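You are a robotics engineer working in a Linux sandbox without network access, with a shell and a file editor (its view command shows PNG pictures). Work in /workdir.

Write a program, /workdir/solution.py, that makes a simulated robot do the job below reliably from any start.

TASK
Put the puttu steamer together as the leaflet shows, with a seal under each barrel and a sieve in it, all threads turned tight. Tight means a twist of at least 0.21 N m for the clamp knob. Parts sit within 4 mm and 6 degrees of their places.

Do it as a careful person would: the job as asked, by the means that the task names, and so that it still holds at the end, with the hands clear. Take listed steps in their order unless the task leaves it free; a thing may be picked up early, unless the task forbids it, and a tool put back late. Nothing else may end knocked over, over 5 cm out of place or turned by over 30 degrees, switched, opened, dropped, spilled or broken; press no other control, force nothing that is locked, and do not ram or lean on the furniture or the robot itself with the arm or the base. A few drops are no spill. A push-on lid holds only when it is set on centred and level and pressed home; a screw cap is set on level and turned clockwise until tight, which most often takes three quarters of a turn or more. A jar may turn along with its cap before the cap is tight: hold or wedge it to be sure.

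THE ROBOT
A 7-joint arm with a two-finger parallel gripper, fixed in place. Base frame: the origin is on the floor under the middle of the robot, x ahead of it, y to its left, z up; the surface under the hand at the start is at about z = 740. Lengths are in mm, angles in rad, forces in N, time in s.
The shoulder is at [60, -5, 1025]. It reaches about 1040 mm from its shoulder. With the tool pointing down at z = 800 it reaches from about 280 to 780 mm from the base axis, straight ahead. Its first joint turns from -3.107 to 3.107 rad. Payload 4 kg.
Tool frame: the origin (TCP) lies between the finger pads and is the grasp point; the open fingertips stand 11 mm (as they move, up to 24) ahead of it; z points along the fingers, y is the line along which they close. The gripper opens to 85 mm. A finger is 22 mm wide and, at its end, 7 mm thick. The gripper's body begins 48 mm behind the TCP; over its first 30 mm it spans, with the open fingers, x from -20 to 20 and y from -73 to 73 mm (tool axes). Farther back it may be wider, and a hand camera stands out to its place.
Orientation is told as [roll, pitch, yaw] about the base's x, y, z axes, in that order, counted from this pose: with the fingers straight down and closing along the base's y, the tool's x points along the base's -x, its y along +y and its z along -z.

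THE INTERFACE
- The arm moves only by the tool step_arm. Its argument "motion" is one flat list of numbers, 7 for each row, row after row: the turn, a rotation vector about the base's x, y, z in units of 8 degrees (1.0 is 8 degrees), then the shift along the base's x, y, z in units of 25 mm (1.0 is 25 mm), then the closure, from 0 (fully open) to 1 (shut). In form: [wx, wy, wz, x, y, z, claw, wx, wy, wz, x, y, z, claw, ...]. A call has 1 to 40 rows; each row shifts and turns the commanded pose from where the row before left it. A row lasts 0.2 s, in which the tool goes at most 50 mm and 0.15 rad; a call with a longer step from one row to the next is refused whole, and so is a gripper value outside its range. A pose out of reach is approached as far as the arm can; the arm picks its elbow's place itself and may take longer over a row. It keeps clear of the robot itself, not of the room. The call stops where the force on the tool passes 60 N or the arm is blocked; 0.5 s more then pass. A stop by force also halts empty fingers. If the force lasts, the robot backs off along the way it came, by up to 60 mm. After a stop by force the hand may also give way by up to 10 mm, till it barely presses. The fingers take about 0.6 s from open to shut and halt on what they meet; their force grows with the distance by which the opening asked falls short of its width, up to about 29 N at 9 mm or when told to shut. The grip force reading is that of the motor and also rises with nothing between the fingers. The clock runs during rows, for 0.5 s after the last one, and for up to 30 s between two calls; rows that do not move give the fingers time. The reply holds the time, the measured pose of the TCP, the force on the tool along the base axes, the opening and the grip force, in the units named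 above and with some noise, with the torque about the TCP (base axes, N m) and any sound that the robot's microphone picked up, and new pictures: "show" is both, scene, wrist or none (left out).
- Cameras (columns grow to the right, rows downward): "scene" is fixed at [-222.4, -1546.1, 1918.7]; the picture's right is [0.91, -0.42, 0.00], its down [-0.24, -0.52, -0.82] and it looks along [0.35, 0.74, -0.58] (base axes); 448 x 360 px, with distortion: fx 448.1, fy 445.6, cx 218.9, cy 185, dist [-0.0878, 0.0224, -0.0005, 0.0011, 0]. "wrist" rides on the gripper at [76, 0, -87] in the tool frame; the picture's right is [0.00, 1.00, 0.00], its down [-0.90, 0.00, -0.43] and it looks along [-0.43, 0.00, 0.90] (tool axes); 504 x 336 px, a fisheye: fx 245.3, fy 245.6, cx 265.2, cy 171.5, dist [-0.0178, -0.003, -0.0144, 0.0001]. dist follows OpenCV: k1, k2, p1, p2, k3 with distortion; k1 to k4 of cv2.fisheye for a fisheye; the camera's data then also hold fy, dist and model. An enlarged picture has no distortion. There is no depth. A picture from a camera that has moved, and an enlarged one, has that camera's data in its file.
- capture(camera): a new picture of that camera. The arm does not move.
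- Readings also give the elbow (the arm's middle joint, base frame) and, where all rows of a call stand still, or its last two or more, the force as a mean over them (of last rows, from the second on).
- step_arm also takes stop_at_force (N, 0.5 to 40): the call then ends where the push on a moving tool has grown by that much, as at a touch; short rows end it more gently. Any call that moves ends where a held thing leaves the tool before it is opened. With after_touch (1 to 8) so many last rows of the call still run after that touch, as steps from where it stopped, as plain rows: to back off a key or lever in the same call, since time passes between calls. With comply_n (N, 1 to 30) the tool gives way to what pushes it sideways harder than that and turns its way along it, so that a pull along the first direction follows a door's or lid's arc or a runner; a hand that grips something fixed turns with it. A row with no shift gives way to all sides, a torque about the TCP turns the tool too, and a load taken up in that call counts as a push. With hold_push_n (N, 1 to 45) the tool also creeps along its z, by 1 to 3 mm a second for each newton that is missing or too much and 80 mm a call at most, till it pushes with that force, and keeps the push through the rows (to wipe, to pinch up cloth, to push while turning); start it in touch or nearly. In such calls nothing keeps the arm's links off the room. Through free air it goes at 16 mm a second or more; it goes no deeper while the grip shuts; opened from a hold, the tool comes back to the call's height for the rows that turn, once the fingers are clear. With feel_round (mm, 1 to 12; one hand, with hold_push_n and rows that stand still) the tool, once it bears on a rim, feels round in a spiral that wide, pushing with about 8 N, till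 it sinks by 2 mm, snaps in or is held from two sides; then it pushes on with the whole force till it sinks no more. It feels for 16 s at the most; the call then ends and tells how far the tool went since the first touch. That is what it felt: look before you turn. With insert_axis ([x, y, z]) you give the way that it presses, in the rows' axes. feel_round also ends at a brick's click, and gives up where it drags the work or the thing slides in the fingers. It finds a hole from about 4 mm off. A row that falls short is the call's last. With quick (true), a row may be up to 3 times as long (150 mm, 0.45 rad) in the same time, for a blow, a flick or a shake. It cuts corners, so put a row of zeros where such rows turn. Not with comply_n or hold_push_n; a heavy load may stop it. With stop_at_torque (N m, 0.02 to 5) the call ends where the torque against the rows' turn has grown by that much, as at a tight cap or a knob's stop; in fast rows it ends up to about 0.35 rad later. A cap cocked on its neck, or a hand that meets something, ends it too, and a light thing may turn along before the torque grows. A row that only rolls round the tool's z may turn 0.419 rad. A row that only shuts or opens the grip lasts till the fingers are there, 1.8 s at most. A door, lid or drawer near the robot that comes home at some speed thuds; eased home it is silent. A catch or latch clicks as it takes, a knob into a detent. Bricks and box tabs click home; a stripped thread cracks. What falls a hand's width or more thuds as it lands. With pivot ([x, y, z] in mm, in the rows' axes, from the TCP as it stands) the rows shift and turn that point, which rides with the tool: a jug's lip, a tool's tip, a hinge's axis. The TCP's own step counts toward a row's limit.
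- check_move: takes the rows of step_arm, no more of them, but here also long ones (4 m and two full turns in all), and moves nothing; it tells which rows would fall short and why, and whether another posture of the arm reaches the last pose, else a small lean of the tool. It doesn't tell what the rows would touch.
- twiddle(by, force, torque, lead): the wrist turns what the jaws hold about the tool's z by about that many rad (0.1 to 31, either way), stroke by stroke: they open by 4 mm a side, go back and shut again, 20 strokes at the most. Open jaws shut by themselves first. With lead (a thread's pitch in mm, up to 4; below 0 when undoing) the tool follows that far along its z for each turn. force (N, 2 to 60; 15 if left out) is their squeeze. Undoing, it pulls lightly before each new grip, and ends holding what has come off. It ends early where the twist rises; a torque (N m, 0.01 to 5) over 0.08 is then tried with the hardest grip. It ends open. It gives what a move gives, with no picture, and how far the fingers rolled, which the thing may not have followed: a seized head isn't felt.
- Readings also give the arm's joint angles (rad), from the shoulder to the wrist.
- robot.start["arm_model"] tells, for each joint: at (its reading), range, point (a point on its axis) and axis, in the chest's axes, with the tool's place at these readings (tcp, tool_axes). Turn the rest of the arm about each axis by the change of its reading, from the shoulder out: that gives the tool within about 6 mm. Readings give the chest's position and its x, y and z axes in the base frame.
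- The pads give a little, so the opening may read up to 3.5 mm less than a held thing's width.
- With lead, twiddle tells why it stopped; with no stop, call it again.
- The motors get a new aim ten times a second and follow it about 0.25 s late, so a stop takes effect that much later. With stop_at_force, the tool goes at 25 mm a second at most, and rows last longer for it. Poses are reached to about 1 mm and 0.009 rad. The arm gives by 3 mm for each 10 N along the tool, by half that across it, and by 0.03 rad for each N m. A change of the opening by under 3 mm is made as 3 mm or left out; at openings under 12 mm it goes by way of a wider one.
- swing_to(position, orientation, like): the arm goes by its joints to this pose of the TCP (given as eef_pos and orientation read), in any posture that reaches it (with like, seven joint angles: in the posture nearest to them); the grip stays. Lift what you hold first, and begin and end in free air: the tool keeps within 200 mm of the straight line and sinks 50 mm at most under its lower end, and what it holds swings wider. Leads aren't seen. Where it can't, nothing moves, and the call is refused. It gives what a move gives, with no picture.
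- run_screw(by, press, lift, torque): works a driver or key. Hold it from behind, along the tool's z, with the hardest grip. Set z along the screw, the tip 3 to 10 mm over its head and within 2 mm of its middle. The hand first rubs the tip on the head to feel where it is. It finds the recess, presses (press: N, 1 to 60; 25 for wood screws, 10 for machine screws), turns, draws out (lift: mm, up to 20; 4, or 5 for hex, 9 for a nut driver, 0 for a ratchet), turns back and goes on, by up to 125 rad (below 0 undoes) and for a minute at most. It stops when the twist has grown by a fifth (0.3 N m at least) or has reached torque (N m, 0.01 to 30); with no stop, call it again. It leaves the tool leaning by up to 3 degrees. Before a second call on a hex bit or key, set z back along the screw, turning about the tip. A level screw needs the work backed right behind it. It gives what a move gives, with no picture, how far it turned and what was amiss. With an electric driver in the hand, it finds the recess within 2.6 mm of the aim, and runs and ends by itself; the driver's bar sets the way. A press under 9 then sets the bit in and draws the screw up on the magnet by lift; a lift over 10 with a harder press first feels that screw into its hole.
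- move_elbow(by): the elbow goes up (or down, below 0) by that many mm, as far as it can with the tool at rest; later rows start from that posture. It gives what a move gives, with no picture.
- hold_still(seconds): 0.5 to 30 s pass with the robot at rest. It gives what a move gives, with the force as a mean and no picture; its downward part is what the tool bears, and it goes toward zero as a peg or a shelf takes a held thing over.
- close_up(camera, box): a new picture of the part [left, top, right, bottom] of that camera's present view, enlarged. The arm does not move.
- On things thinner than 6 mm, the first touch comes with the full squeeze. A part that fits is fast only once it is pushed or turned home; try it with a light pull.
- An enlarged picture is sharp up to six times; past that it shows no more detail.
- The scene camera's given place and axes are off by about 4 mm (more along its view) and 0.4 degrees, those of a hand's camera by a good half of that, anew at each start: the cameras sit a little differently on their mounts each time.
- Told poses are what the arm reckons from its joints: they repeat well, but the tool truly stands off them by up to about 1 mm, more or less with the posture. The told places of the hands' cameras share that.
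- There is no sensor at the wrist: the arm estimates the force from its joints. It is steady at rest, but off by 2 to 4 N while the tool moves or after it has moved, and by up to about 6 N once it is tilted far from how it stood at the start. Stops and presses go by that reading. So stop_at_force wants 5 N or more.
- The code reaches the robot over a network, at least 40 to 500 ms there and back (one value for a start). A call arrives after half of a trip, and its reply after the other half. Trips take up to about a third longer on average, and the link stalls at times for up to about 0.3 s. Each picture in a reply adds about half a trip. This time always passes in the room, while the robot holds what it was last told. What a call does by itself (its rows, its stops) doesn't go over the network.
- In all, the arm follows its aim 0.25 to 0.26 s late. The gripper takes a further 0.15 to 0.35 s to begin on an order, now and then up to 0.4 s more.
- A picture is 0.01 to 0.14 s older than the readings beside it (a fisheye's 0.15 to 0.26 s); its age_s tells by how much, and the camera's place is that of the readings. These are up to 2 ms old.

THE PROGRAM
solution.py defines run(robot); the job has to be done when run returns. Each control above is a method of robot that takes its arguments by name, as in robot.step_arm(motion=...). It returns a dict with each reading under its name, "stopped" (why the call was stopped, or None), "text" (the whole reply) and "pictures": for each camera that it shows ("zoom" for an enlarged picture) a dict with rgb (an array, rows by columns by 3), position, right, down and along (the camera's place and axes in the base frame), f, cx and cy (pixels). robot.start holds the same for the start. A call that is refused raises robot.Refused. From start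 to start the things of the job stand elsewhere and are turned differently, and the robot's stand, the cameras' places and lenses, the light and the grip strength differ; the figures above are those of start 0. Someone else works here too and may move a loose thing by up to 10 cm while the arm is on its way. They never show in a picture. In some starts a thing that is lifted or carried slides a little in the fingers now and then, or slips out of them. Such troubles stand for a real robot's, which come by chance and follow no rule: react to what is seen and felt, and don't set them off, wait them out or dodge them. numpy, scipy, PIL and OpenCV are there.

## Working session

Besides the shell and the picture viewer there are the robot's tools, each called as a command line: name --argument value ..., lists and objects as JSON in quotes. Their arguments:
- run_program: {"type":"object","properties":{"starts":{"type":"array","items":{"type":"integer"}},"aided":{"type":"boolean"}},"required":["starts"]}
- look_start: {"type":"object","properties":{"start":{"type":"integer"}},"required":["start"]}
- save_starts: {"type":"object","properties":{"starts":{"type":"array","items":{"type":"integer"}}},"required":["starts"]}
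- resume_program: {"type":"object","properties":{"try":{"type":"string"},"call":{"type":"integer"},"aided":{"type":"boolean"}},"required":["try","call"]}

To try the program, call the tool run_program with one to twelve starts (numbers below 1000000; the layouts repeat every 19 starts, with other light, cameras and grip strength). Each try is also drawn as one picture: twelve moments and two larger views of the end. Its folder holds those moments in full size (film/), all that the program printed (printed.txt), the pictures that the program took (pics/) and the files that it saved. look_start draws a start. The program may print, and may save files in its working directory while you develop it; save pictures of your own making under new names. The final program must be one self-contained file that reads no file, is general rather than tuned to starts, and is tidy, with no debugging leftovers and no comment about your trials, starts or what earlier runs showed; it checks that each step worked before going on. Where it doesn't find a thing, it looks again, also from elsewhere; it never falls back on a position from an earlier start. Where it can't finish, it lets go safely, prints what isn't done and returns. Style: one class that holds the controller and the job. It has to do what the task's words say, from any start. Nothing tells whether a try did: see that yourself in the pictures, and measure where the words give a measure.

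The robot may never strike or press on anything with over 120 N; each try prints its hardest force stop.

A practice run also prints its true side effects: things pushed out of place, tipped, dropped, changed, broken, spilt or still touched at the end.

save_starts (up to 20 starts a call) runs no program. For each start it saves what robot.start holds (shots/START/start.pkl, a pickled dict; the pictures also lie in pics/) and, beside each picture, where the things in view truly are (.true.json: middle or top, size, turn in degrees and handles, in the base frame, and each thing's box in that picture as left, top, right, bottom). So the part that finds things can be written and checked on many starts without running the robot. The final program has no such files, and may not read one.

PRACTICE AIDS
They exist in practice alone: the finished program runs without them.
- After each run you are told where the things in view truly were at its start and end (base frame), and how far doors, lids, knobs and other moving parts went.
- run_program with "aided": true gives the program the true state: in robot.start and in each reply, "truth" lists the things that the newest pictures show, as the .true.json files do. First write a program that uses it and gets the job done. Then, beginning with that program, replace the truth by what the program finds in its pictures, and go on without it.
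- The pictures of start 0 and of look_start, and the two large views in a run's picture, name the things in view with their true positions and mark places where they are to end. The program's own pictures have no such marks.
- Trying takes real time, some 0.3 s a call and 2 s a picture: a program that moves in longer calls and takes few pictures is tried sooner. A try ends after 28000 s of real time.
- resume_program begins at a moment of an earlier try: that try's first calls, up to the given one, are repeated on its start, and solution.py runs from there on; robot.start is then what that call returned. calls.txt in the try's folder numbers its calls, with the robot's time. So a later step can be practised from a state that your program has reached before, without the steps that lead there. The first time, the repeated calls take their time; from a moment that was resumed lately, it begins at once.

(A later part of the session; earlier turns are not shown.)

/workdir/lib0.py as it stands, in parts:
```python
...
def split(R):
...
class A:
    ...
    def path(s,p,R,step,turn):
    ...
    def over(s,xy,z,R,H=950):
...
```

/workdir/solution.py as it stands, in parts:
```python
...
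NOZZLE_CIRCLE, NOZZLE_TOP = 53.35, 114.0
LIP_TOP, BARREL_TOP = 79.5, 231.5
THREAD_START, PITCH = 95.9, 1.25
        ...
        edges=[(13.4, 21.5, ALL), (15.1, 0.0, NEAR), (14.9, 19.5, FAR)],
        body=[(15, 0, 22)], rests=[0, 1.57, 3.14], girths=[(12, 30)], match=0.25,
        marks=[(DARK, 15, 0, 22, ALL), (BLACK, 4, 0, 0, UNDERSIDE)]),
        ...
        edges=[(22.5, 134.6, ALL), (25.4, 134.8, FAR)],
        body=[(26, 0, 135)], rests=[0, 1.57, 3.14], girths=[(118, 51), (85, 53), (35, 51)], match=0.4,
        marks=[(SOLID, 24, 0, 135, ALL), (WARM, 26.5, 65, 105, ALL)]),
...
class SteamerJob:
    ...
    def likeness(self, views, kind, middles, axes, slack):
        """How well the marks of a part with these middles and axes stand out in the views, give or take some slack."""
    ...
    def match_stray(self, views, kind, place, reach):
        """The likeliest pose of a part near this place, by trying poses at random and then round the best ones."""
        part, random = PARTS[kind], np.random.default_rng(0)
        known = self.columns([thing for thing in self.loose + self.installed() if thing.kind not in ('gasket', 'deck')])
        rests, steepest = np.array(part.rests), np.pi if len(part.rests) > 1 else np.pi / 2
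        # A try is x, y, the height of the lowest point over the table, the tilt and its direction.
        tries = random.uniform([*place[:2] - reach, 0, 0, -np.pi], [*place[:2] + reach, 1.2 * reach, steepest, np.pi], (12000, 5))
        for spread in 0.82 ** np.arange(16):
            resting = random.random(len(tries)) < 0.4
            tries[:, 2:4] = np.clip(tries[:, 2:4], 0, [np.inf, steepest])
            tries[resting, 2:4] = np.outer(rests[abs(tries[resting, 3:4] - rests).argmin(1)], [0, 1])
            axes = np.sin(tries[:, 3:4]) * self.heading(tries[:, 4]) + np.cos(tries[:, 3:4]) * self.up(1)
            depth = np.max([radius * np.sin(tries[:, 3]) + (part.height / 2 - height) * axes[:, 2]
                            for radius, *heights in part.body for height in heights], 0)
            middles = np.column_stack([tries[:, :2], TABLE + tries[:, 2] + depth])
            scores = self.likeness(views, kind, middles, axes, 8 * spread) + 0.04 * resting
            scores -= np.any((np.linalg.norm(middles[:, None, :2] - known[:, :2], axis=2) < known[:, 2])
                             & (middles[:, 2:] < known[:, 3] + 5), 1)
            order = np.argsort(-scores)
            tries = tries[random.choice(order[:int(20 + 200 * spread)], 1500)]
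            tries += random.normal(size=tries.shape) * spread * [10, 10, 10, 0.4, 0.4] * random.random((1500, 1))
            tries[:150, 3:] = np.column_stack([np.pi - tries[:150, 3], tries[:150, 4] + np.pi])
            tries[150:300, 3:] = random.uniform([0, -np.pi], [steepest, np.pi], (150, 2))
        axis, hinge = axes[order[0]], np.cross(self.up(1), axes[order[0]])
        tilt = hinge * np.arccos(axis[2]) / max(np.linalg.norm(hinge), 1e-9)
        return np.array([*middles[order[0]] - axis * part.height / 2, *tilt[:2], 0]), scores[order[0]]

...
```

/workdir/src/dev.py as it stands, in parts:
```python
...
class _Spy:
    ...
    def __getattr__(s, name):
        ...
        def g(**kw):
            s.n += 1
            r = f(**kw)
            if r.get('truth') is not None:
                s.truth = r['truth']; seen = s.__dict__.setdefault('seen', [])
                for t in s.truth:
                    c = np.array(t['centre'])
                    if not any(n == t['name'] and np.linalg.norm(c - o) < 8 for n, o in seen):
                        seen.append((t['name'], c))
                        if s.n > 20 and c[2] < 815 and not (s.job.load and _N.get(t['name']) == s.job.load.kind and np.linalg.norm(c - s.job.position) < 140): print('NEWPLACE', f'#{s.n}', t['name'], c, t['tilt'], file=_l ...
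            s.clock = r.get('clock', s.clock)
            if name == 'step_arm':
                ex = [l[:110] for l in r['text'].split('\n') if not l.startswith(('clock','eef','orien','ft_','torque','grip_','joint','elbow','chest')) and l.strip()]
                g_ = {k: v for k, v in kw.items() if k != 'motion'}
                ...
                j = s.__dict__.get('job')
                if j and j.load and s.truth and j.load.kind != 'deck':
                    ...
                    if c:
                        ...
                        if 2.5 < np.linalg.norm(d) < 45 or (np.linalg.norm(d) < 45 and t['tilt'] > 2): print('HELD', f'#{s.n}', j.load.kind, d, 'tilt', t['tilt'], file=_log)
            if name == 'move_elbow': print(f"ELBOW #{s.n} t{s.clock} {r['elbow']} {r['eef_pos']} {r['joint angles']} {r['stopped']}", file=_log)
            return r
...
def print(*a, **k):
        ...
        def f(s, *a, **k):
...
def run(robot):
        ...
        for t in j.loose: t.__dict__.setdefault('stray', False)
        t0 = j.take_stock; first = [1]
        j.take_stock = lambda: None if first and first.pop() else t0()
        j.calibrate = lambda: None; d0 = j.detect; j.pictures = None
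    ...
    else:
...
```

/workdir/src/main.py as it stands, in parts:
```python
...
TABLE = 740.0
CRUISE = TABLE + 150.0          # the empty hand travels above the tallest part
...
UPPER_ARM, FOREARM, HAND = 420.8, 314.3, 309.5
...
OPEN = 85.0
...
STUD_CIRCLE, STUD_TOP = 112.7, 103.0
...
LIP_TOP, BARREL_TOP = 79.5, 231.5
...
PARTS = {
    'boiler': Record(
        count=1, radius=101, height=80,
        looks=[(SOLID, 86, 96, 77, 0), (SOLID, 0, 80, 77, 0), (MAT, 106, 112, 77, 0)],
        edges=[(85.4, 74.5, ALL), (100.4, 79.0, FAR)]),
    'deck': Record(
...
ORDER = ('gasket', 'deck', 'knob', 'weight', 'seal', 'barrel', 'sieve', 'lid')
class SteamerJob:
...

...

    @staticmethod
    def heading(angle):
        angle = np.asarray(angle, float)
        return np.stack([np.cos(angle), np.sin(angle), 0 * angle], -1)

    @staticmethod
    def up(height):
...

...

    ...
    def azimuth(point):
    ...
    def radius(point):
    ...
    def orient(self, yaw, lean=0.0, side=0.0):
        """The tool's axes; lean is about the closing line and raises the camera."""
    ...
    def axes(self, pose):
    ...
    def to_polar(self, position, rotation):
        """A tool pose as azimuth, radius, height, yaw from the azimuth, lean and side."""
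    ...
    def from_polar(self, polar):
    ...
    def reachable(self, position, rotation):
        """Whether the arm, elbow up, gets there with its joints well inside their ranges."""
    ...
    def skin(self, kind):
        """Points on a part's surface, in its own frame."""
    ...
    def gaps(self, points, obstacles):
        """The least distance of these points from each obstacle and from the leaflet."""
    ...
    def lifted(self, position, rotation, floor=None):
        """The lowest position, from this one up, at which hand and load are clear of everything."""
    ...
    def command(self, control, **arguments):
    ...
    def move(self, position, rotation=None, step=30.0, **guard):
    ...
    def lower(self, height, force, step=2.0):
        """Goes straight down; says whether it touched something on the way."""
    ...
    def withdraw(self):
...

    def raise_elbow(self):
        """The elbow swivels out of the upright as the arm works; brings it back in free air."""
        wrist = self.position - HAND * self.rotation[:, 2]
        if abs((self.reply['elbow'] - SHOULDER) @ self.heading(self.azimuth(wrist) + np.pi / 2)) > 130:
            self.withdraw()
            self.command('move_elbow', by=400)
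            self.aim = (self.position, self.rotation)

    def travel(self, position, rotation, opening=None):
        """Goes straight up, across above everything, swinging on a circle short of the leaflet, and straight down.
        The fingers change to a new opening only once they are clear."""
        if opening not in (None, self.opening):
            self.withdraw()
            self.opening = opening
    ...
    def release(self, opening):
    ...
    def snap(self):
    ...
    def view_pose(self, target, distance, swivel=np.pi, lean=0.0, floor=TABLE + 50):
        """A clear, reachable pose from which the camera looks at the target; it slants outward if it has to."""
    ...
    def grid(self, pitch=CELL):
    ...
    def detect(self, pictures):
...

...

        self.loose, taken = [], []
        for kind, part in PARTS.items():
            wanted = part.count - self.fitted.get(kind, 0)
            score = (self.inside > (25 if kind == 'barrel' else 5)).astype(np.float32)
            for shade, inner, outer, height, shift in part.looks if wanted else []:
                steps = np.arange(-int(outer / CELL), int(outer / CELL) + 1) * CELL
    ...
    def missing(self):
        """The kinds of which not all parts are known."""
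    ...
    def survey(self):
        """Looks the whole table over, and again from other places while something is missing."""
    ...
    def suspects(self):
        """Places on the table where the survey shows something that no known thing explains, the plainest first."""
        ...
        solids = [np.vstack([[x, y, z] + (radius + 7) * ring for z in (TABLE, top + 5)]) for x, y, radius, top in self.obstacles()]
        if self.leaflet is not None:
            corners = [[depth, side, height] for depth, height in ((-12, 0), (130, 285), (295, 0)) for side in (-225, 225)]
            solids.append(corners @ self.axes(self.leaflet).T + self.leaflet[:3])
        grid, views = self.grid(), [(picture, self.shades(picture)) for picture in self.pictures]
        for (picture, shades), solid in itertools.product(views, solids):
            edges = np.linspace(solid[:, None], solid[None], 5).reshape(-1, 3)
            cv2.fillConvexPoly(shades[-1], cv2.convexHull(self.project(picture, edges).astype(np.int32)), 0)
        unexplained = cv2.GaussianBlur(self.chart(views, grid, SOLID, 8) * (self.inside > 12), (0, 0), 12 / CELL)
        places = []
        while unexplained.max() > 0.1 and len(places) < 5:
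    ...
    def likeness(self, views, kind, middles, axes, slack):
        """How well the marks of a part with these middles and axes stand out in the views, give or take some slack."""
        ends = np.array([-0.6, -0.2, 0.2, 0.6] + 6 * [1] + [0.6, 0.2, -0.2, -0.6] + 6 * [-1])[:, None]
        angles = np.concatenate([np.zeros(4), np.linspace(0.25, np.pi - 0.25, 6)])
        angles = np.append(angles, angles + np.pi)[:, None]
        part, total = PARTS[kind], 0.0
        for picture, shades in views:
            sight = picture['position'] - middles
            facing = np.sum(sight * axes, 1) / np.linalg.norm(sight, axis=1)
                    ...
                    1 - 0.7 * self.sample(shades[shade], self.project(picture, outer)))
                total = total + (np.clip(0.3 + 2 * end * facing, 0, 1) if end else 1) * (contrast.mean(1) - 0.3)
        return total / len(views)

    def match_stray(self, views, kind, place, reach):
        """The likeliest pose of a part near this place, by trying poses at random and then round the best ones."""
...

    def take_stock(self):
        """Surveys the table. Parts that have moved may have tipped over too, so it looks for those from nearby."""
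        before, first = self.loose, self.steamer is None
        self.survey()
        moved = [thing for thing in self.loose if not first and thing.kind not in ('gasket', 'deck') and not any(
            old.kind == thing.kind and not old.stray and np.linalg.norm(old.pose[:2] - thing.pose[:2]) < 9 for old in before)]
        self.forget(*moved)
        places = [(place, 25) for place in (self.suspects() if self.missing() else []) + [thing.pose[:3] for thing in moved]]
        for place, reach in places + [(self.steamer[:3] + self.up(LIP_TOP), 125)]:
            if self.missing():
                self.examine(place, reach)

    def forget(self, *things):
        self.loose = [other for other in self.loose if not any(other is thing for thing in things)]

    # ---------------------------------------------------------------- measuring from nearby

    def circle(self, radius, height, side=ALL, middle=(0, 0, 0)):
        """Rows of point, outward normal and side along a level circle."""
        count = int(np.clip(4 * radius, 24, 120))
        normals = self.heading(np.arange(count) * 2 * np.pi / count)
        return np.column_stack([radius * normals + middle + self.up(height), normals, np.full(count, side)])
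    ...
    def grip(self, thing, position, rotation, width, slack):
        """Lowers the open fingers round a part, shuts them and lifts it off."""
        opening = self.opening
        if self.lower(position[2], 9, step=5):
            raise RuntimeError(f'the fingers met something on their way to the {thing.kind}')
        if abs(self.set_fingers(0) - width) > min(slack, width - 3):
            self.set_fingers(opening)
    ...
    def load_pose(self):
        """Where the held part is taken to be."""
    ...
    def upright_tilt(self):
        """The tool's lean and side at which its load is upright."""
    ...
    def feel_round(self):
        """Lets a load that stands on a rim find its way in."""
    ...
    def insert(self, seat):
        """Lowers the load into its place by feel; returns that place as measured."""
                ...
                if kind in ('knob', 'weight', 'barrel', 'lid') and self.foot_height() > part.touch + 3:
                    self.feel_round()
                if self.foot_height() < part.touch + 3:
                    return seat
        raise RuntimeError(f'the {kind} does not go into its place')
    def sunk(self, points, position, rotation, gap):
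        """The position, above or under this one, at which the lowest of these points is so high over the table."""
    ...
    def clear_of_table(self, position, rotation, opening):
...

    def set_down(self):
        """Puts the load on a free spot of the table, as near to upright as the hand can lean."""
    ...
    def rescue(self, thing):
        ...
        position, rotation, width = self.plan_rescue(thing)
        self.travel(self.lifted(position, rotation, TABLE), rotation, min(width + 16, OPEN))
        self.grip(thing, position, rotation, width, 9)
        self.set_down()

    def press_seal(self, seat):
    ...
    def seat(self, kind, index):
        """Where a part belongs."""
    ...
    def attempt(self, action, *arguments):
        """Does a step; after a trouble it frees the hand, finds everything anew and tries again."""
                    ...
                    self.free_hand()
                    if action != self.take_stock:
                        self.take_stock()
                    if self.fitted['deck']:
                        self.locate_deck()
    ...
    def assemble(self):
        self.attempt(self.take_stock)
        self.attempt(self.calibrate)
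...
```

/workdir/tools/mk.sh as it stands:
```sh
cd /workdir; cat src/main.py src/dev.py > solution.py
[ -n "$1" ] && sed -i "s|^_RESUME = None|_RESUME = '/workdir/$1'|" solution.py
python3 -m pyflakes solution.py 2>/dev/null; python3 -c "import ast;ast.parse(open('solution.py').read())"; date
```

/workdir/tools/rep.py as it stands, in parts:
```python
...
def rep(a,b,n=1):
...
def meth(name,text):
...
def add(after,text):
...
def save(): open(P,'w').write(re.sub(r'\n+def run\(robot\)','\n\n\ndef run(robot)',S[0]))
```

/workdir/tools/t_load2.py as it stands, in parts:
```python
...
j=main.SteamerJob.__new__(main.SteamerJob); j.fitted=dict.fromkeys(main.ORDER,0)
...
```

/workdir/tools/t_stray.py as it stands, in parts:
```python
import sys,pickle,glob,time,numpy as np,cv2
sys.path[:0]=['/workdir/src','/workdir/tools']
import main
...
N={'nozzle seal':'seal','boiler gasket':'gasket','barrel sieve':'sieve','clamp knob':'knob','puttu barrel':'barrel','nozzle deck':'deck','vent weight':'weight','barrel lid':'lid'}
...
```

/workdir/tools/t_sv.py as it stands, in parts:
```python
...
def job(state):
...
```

```bash
cd /workdir; cp src/main.py src/main_v4.py; cat > /tmp/e13.py <<'EOF'
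import sys; sys.path.insert(0,'/workdir/tools')
from rep import *
meth('raise_elbow','''
    def raise_elbow(self):
        """The elbow swivels out of the upright as the hand turns; brings it back in free air, in small swings."""
        for allowed in (0.6, 0.25, 0.25, 0.25, 0.25):
            joints = np.array(self.reply['joint angles'])
            drift = np.array([joints[0] - self.azimuth(self.position - HAND * self.rotation[:, 2]), 0, joints[2], 0, 0, 0, 0])
            if abs(drift).max() < allowed:
                break
            self.withdraw()
            like = self.reply['joint angles'] - drift * min(1.0, 0.5 / abs(drift).max())
            self.command('swing_to', position=self.reply['eef_pos'], orientation=self.reply['orientation'], like=like.tolist())
            self.aim = (self.position, self.rotation)
''')
rep("""        self.loose, taken = [], []
        for kind, part in PARTS.items():
            wanted = part.count - self.fitted.get(kind, 0)
            score = (self.inside > (25 if kind == 'barrel' else 5)).astype(np.float32)
""","""        if self.leaflet is not None:
            depth, across, _ = np.moveaxis((grid - self.leaflet[:3]) @ self.axes(self.leaflet), 2, 0)
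            self.inside[(depth > 0) & (abs(across) < 213)] = 0

        self.loose, taken = [], []
        for kind, part in PARTS.items():
            wanted = part.count - self.fitted.get(kind, 0)
            score = (self.inside > (25 if kind == 'barrel' else 5)).astype(np.float32)
""")
rep("""        part, total = PARTS[kind], 0.0
        for picture, shades in views:
""","""        part, totals = PARTS[kind], np.zeros((len(views), len(middles)))
        for total, (picture, shades) in zip(totals, views):
""")
rep("""                total = total + (np.clip(0.3 + 2 * end * facing, 0, 1) if end else 1) * (contrast.mean(1) - 0.3)
        return total / len(views)
""","""                total += (np.clip(0.3 + 2 * end * facing, 0, 1) if end else 1) * (contrast.mean(1) - 0.3)
        return np.sort(totals, 0)[int(len(views) > 3):].mean(0)
""")
rep('''"""How well the marks of a part with these middles and axes stand out in the views, give or take some slack."""''',
'''"""How well the marks of a part with these middles and axes stand out in the views, give or take some slack.
        It may be hidden in one of them."""''')
meth('examine','''
    def examine(self, kind, place, reach):
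        """Looks at a place from several sides for a part in any pose; returns that pose, if it is there."""
        part, views = PARTS[kind], []
        for swivel, lean in ((np.pi, 0), (np.pi + 2.1, 0), (np.pi - 1, -0.3), (np.pi - 2.1, 0)):
            view = self.view_pose(place + self.up(15), 220 + part.radius, swivel, lean, CRUISE)
            if view is not None:
                self.travel(*view, OPEN)
                picture = self.snap()
                views.append((picture, self.shades(picture)))
        if len(views) < 2:
            return None
        pose, score = self.match_stray(views, kind, place, reach + max(part.radius, part.height / 2))
        return pose if score > part.match else None

    def search(self, kind, unsure):
        """Looks from nearby for the missing parts of a kind: where the survey has them, where it shows something
        unknown, and on the steamer. A stray is one that does not stand free and upright on the table."""
        places = [(thing.pose[:3], 25, thing) for thing in unsure]
        places += [(place, 25, None) for place in self.suspects() if all(self.apart(place, thing.pose) > 40 for thing in unsure)]
        for place, reach, thing in places + [(self.steamer[:3] + self.up(LIP_TOP), 125, None)]:
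            pose = self.examine(kind, place, reach) if kind in self.missing() else None
            if pose is None:
                continue
            room = self.apart(pose, self.steamer) - PARTS[kind].radius - STUD_CIRCLE
            if np.hypot(*pose[3:5]) > 0.12 or pose[2] > TABLE + 5 or room < 20:
                self.loose.append(Record(kind=kind, pose=pose, stray=True))
            elif thing:
                self.loose.append(Record(kind=kind, pose=np.append(pose[:2], thing.pose[2:]), stray=False))
            else:
                self.loose.append(Record(kind=kind, pose=np.array([*pose[:2], TABLE, 0, 0, 0]), stray=kind == 'deck'))
''')
meth('take_stock','''
    def take_stock(self):
        """Surveys the table anew after a trouble. If the part in work is somewhere else, it may have tipped over."""
        before = [thing for thing in self.loose if not thing.stray]
        self.survey()

        def among(thing, others):
            return any(other.kind == thing.kind and self.apart(other.pose, thing.pose) < 15 for other in others)

        kind = next((kind for kind in ORDER if self.fitted[kind] < PARTS[kind].count), None)
        unsure = [thing for thing in self.loose if thing.kind == kind and not among(thing, before)]
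        self.forget(*unsure)
        for thing in before:
            if thing.kind in self.missing() and not among(thing, self.loose):
                self.loose.append(thing)
        if kind in self.missing():
            self.search(kind, unsure)
        for thing in unsure:
            if kind in self.missing() and not among(thing, self.loose):
                self.loose.append(thing)
''')
add('radius','''
    @staticmethod
    def apart(one, other):
        return np.hypot(one[0] - other[0], one[1] - other[1])
''')
rep("""                    if action != self.take_stock:
                        self.take_stock()
""","""                    if action != self.survey:
                        self.take_stock()
""")
rep("self.attempt(self.take_stock)","self.attempt(self.survey)")
rep("""                    self.feel_round()
""","""                    self.feel_round()
                    seat[:2] = self.load_pose()[:2]
""")
rep("""        if self.lower(position[2], 9, step=5):
            raise RuntimeError(f'the fingers met something on their way to the {thing.kind}')
""","""        if self.move(position, step=5, stop_at_force=9):
            raise RuntimeError(f'the fingers met something on their way to the {thing.kind}')
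""")
rep("""        self.travel(self.lifted(position, rotation, TABLE), rotation, min(width + 16, OPEN))
        self.grip(thing, position, rotation, width, 9)
        self.set_down()
""","""        back = position - 60 * rotation[:, 2]
        self.travel(self.lifted(back, rotation, TABLE), rotation, min(width + 16, OPEN))
        if self.move(back, step=5, stop_at_force=9):
            raise RuntimeError(f'the hand met something on its way to the {thing.kind}')
        self.grip(thing, position, rotation, width, 9)
        self.move(back + self.up(12), step=5, stop_at_force=12)
        self.set_down()
""")
meth('set_down','''
    def plan_setting_down(self, opening):
        """A free spot, and the tool's pose there, with the load as near to upright as the hand can lean.
        What stays tipped has to lie where the hand can take it again from any side."""
        load, obstacles = self.load, self.obstacles()
        body, bulk = self.skin(load.kind) @ load.axes.T + load.foot, self.bulk(load.width, load)
        ideal, side = np.clip(self.upright_tilt(), -0.5, [np.pi, 0.5])
        spots = self.grid()[::10, ::10][self.inside[::10, ::10] > 60 + PARTS[load.kind].radius]
        for lean in sorted(np.append(np.arange(-0.5, 1.65, 0.1), min(ideal, 1.6)), key=lambda lean: abs(lean - ideal)):
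            plans, farthest = [], 800 if abs(lean - ideal) < 0.2 else 560
            # A steep lean across the arm's plane would swing the elbow out low.
            for spot, swivel in itertools.product(spots, np.pi + np.array([0, -1, 1, -2, 2]) * (0.7 if lean < 0.5 else 0.15)):
                rotation = self.orient(self.azimuth(spot) + swivel, lean, side)
                position = self.sunk(bulk, spot - rotation @ body.mean(0), rotation, 0)
                if not self.clear_of_table(position + self.up(1.5), rotation, opening):
                    break
                if 330 < self.radius(spot) < farthest and self.reachable(position, rotation) \\
                        and self.reachable(position + self.up(120), rotation):
                    room = self.gaps(bulk @ rotation.T + position, obstacles).min()
                    if room > 22:
                        detour = self.apart(spot, self.position) + 2 * max(self.radius(spot) - 600, 0)
                        plans.append((detour / 5 + 10 * abs(swivel - np.pi) - min(room, 70), spot, position, rotation))
            if plans:
                return min(plans, key=lambda plan: plan[0])[1:]
        raise RuntimeError(f'no spot is free for the {load.kind}')

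    def set_down(self):
        """Puts the load on the table."""
        kind, opening = self.load.kind, min(self.load.width + 14, OPEN)
        spot, position, rotation = self.plan_setting_down(opening)
        polar = self.to_polar(position, rotation)
        if polar[4] > 0.5:
            nearer = self.from_polar(np.minimum(polar, [np.inf, 540, np.inf, np.inf, 0.4, np.inf]))
            self.travel(self.lifted(*nearer), nearer[1])
        self.travel(position + self.up(30), rotation)
        self.lower(position[2] - 2, 6)
        self.release(opening)
        self.move(self.aim[0] - 25 * rotation[:, 2], step=12)
        self.loose.append(Record(kind=kind, pose=np.append(spot, [0, 0, 0]), stray=True))
        self.offered = False
''')
save()
EOF
python3 /tmp/e13.py; sed -i "s/if name == 'move_elbow'/if name == 'swing_to'/; s/t0 = j.take_stock; first = \[1\]/t0 = j.survey; first = [1]/; s/j.take_stock = lambda: None if first/j.survey = lambda: None if first/" src/dev.py; bash tools/mk.sh
cat > tools/t_thr.py <<'EOF'
import sys,glob,time,numpy as np
sys.path[:0]=['/workdir/src','/workdir/tools']
from main import *
from t_sv import load,job
from t_stray import N
from concurrent.futures import ProcessPoolExecutor
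np.set_printoptions(precision=0,suppress=True,linewidth=200)
def one(f):
    d=load(f); j=job(d['state']); kind=f.split('_')[-1][:-4]
    V=[v for v in d['views'] if v[1]!=0.44 or len(d['views'])<4]; tgt=np.array(d['target'],float)
    views=[(v[2],j.shades(v[2])) for v in V]
    if not d.get('keep'): j.loose=[x for x in j.loose if np.hypot(*(x.pose[:2]-tgt[:2]))>25]
    pose,s=j.match_stray(views,kind,tgt,d.get('reach',PARTS[kind].height/2+PARTS[kind].radius+25))
    mid=pose[:3]+j.axes(pose)[:,2]*PARTS[kind].height/2
    tr=[t for v in d['views'] for t in v[3] if N.get(t['name'])==kind]
    t=min(tr,key=lambda t:np.linalg.norm(t['centre']-mid)) if tr else None
    e=f"err {mid-t['centre']} /{t['tilt']}" if t and np.linalg.norm(t['centre']-mid)<60 else ''
    return f"{f[5:]:40s} n{len(V)} s {s:.2f} {mid} tilt {np.degrees(np.hypot(*pose[3:5])):.0f} {e}"
if __name__=='__main__':
    fs=[f for a in sys.argv[1:] for f in sorted(glob.glob(a))]; fs.sort(key=lambda f:f.split('_')[-1])
    with ProcessPoolExecutor(4) as ex:
        for t in ex.map(one,fs): print(t)
EOF
nproc; ls runs/028*/stray*.pkl | wc -l; time python3 tools/t_thr.py 'runs/028*/stray*.pkl' 'runs/034_start0/stray_1*.pkl' 'runs/034_start2/stray_1[0-2]*.pkl' 'runs/034_start8/stray_2*.pkl'
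```

```text
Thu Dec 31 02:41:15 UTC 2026
2
27
028_start0/stray_2_barrel.pkl            n4 s 0.78 [348. 356. 766.] tilt 90 err [-0. -0.  0.] /90
028_start10/stray_3_barrel.pkl           n4 s 0.86 [388. 360. 766.] tilt 90 err [ 1. -0.  0.] /90
028_start3/stray_1_barrel.pkl            n4 s 0.82 [467. -99. 766.] tilt 90 err [-1.  0.  0.] /90
028_start7/stray_3_barrel.pkl            n4 s 0.94 [536. 371. 766.] tilt 90 err [-3.  2.  0.] /90
034_start0/stray_1001_barrel.pkl         n4 s 0.15 [646. 413. 809.] tilt 176 err [-0.  3.  1.] /0
034_start0/stray_1009_barrel.pkl         n4 s 0.32 [700. 540. 766.] tilt 90 
034_start0/stray_1017_barrel.pkl         n4 s 0.03 [247. -12. 766.] tilt 90 
034_start0/stray_1025_barrel.pkl         n4 s 0.24 [646. 410. 808.] tilt 0 err [-0.  0. -0.] /0
034_start0/stray_1033_barrel.pkl         n4 s 0.03 [275.   2. 766.] tilt 90 
034_start0/stray_1071_barrel.pkl         n4 s 0.26 [644. 411. 808.] tilt 0 err [-2.  1. -0.] /0
034_start0/stray_1079_barrel.pkl         n4 s 0.31 [675. 541. 766.] tilt 90 
034_start0/stray_1087_barrel.pkl         n4 s 0.27 [715. 538. 766.] tilt 90 
034_start0/stray_1095_barrel.pkl         n4 s 0.02 [248. -12. 766.] tilt 90 
034_start0/stray_1103_barrel.pkl         n4 s 0.04 [243.  11. 766.] tilt 90 
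034_start0/stray_1143_barrel.pkl         n4 s 0.25 [644. 411. 808.] tilt 0 err [-2.  1. -0.] /0
034_start0/stray_1151_barrel.pkl         n4 s 0.32 [708. 539. 772.] tilt 85 
034_start0/stray_1159_barrel.pkl         n4 s 0.30 [752. 538. 766.] tilt 90 
034_start0/stray_1167_barrel.pkl         n4 s 0.03 [248. -12. 766.] tilt 90 
034_start0/stray_1175_barrel.pkl         n4 s 0.05 [244.  11. 766.] tilt 90 
034_start0/stray_147_barrel.pkl          n4 s 0.21 [647. 409. 808.] tilt 0 err [ 1. -1. -0.] /0
034_start0/stray_155_barrel.pkl          n4 s 0.30 [584. 554. 766.] tilt 90 
034_start0/stray_163_barrel.pkl          n4 s 0.31 [705. 540. 766.] tilt 90 
034_start0/stray_171_barrel.pkl          n4 s 0.01 [248. -12. 766.] tilt 90 
034_start0/stray_179_barrel.pkl          n4 s 0.25 [643. 410. 808.] tilt 0 err [-3. -0. -0.] /0
034_start0/stray_187_barrel.pkl          n4 s 0.06 [244.  11. 766.] tilt 90 
028_start0/stray_5_knob.pkl              n4 s 0.46 [685. 421. 755.] tilt 90 err [-2.  0.  0.] /88
028_start10/stray_6_knob.pkl             n3 s 0.63 [854. 347. 751.] tilt 180 err [-2.  0.  0.] /180
028_start3/stray_6_knob.pkl              n2 s 0.56 [ 937. -477.  753.] tilt 172 err [ 3. -0.  2.] /180
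028_start7/stray_6_knob.pkl              n4 s 0.66 [ 669. -411.  755.] tilt 90 err [-1.  1.  0.] /88
034_start0/stray_1001_knob.pkl           n4 s 0.01 [621. 546. 751.] tilt 0 
034_start0/stray_1009_knob.pkl           n4 s 0.12 [660. 412. 810.] tilt 52 
034_start0/stray_1017_knob.pkl           n4 s 0.24 [ 335. -100.  826.] tilt 14 
034_start0/stray_1025_knob.pkl           n4 s 0.12 [660. 409. 811.] tilt 65 
034_start0/stray_1033_knob.pkl           n4 s 0.37 [ 324. -110.  820.] tilt 42 
034_start0/stray_1071_knob.pkl           n4 s 0.05 [660. 407. 813.] tilt 14 
034_start0/stray_1079_knob.pkl           n4 s 0.21 [612. 459. 806.] tilt 108 
034_start0/stray_1087_knob.pkl           n4 s 0.10 [712. 392. 755.] tilt 90 
034_start0/stray_1095_knob.pkl           n4 s 0.23 [ 335. -101.  826.] tilt 46 
034_start0/stray_1103_knob.pkl           n4 s 0.36 [ 324. -110.  821.] tilt 42 
034_start0/stray_1143_knob.pkl           n4 s 0.06 [661. 413. 814.] tilt 6 
034_start0/stray_1151_knob.pkl           n4 s 0.05 [621. 462. 791.] tilt 171 
034_start0/stray_1159_knob.pkl           n4 s 0.10 [708. 393. 755.] tilt 90 
034_start0/stray_1167_knob.pkl           n4 s 0.23 [ 335. -101.  825.] tilt 56 
034_start0/stray_1175_knob.pkl           n4 s 0.36 [ 325. -109.  820.] tilt 44 
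034_start0/stray_147_knob.pkl            n4 s 0.26 [634. 446. 829.] tilt 93 
034_start0/stray_155_knob.pkl            n4 s 0.18 [649. 431. 755.] tilt 90 
034_start0/stray_163_knob.pkl            n4 s 0.11 [660. 409. 811.] tilt 56 
034_start0/stray_171_knob.pkl            n4 s 0.41 [ 332. -120.  751.] tilt 0 
034_start2/stray_103_knob.pkl            n4 s 0.39 [ 211. -298.  755.] tilt 90 
034_start2/stray_111_knob.pkl            n4 s 0.40 [ 211. -294.  751.] tilt 0 
034_start2/stray_121_knob.pkl            n4 s 0.09 [ 211. -293.  755.] tilt 90 
034_start8/stray_207_knob.pkl            n4 s 1.07 [ 440. -179.  751.] tilt 180 
034_start8/stray_239_knob.pkl            n4 s 1.15 [ 407. -271.  751.] tilt 180 
034_start8/stray_275_knob.pkl            n3 s 0.43 [819. 439. 756.] tilt 82 err [-0.  0.  1.] /88
028_start0/stray_4_lid.pkl               n4 s 1.36 [ 586. -632.  756.] tilt 0 err [-2.  1. -0.] /0
028_start10/stray_2_lid.pkl              n3 s 0.66 [ 825. -501.  757.] tilt 144 err [-2.  1.  1.] /144
028_start3/stray_5_lid.pkl               n4 s 0.74 [  86. -838.  756.] tilt 180 err [-1.  0. -0.] /180
028_start7/stray_5_lid.pkl               n3 s 0.72 [ 613. -690.  757.] tilt 144 err [-3.  2.  1.] /144
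028_start10/stray_4_seal.pkl             n4 s 0.69 [472. -75. 744.] tilt 0 err [-1.  1. -6.] /180
028_start3/stray_3_seal.pkl              n3 s 0.73 [ 101. -978.  744.] tilt 0 err [-1.  1.  0.] /180
028_start7/stray_2_seal.pkl              n4 s 0.58 [ 475. -218.  754.] tilt 20 err [-2.  3.  4.] /0
028_start0/stray_1_sieve.pkl             n4 s 1.46 [777. 405. 755.] tilt 99 err [-1.  1.  1.] /99
028_start0/stray_3_sieve.pkl             n4 s 1.52 [ 553. -215.  787.] tilt 55 err [-1.  1.  0.] /54
028_start10/stray_1_sieve.pkl            n4 s 1.08 [529. 277. 758.] tilt 95 err [-1. -3.  2.] /96
028_start10/stray_5_sieve.pkl            n4 s 1.66 [ 414. -297.  755.] tilt 99 err [-1.  1. -0.] /97
028_start3/stray_2_sieve.pkl             n4 s 1.74 [ -29. -815.  755.] tilt 99 err [-1. -1.  1.] /99
028_start3/stray_4_sieve.pkl             n4 s 1.63 [737. -85. 755.] tilt 99 err [-2. -0.  1.] /99
028_start7/stray_1_sieve.pkl             n3 s 1.55 [ 581. -763.  755.] tilt 99 err [ 0. -2.  1.] /99
028_start7/stray_4_sieve.pkl             n4 s 1.61 [ 382. -491.  755.] tilt 99 err [-1.  2.  1.] /99
028_start0/stray_0_weight.pkl            n4 s 1.20 [ 740. -289.  751.] tilt 90 err [0. 1. 0.] /90
028_start10/stray_0_weight.pkl           n4 s 1.04 [685. 390. 751.] tilt 90 err [-1. -1.  0.] /89
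028_start3/stray_0_weight.pkl            n3 s 1.37 [ 185. -868.  751.] tilt 90 err [ 0. -1.  0.] /89
028_start7/stray_0_weight.pkl            n4 s 1.25 [ 606. -481.  751.] tilt 90 err [-0.  1.  0.] /89
real	0m39.784s
user	1m14.982s
sys	0m3.648s
```

```bash
cd /workdir; cat > /tmp/e14.py <<'EOF'
import sys; sys.path.insert(0,'/workdir/tools')
from rep import *
rep("""            resting = random.random(len(tries)) < 0.4
            tries[:, 2:4] = np.clip(tries[:, 2:4], 0, [np.inf, steepest])
            tries[resting, 2:4] = np.outer(rests[abs(tries[resting, 3:4] - rests).argmin(1)], [0, 1])
""","""            resting, on_steamer = random.random(len(tries)) < 0.4, self.apart(tries.T, self.steamer) < 100
            tries[:, 2:4] = np.clip(tries[:, 2:4], 0, [np.inf, steepest])
            tries[resting, 2] = DECK_TOP * on_steamer[resting]
            tries[resting, 3] = rests[abs(tries[resting, 3:4] - rests).argmin(1)]
""")
rep("""            scores = self.likeness(views, kind, middles, axes, 8 * spread) + 0.04 * resting
""","""            scores = self.likeness(views, kind, middles, axes, 8 * spread) + 0.04 * resting
            scores -= np.where(on_steamer, tries[:, 2] < 80 * self.fitted['deck'], tries[:, 2] > 15)
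""")
rep("LIP_TOP, BARREL_TOP = 79.5, 231.5","LIP_TOP, DECK_TOP, BARREL_TOP = 79.5, 88.0, 231.5")
rep("girths=[(118, 51), (85, 53), (35, 51)], match=0.4","girths=[(118, 51), (85, 53), (35, 51)], match=0.45")
rep("girths=[(12, 30)], match=0.25","girths=[(12, 30)], match=0.28")
save()
EOF
python3 /tmp/e14.py; python3 tools/t_thr.py 'runs/028*/stray*seal.pkl' 'runs/034_start0/stray_1*knob.pkl' 'runs/034_start2/stray_1[0-2]*.pkl' | cut -c1-100; bash tools/mk.sh; cat src/exp3.py >> solution.py
```

```text
034_start0/stray_1001_knob.pkl           n4 s 0.01 [621. 546. 751.] tilt 0 
034_start0/stray_1009_knob.pkl           n4 s 0.03 [739. 540. 755.] tilt 90 
034_start0/stray_1017_knob.pkl           n4 s 0.14 [ 328. -132.  755.] tilt 90 
034_start0/stray_1025_knob.pkl           n4 s 0.08 [624. 395. 755.] tilt 90 
034_start0/stray_1033_knob.pkl           n4 s 0.16 [ 501. -202.  849.] tilt 56 err [-5. 16.  9.] /0
034_start0/stray_1071_knob.pkl           n4 s -0.01 [642. 416. 765.] tilt 32 
034_start0/stray_1079_knob.pkl           n4 s -0.03 [709. 529. 760.] tilt 35 
034_start0/stray_1087_knob.pkl           n4 s 0.10 [712. 392. 755.] tilt 90 
034_start0/stray_1095_knob.pkl           n4 s 0.11 [ 334. -135.  763.] tilt 79 
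034_start0/stray_1103_knob.pkl           n4 s 0.15 [ 501. -202.  846.] tilt 74 err [-5. 16.  6.] /0
034_start0/stray_1143_knob.pkl           n4 s 0.01 [644. 416. 767.] tilt 42 
034_start0/stray_1151_knob.pkl           n4 s -0.08 [714. 526. 764.] tilt 39 
034_start0/stray_1159_knob.pkl           n4 s 0.10 [708. 394. 755.] tilt 90 
034_start0/stray_1167_knob.pkl           n4 s 0.14 [ 327. -132.  755.] tilt 90 
034_start0/stray_1175_knob.pkl           n4 s 0.21 [ 502. -202.  843.] tilt 90 err [-4. 16.  3.] /0
034_start0/stray_147_knob.pkl            n4 s -0.05 [661. 418. 769.] tilt 15 
034_start0/stray_155_knob.pkl            n4 s -0.05 [637. 464. 755.] tilt 90 
034_start0/stray_163_knob.pkl            n4 s 0.07 [740. 540. 755.] tilt 90 
034_start0/stray_171_knob.pkl            n4 s 0.41 [ 331. -120.  751.] tilt 0 
034_start2/stray_103_knob.pkl            n4 s 0.39 [ 211. -298.  755.] tilt 90 
034_start2/stray_111_knob.pkl            n4 s 0.40 [ 211. -294.  751.] tilt 0 
034_start2/stray_121_knob.pkl            n4 s 0.13 [ 212. -293.  757.] tilt 24 
028_start10/stray_4_seal.pkl             n4 s 0.69 [473. -76. 751.] tilt 13 err [-0. -0.  1.] /180
028_start3/stray_3_seal.pkl              n3 s 0.73 [ 101. -978.  744.] tilt 0 err [-1.  1.  0.] /180
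028_start7/stray_2_seal.pkl              n4 s 0.58 [ 475. -218.  754.] tilt 20 err [-2.  3.  4.] /0
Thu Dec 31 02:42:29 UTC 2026
```

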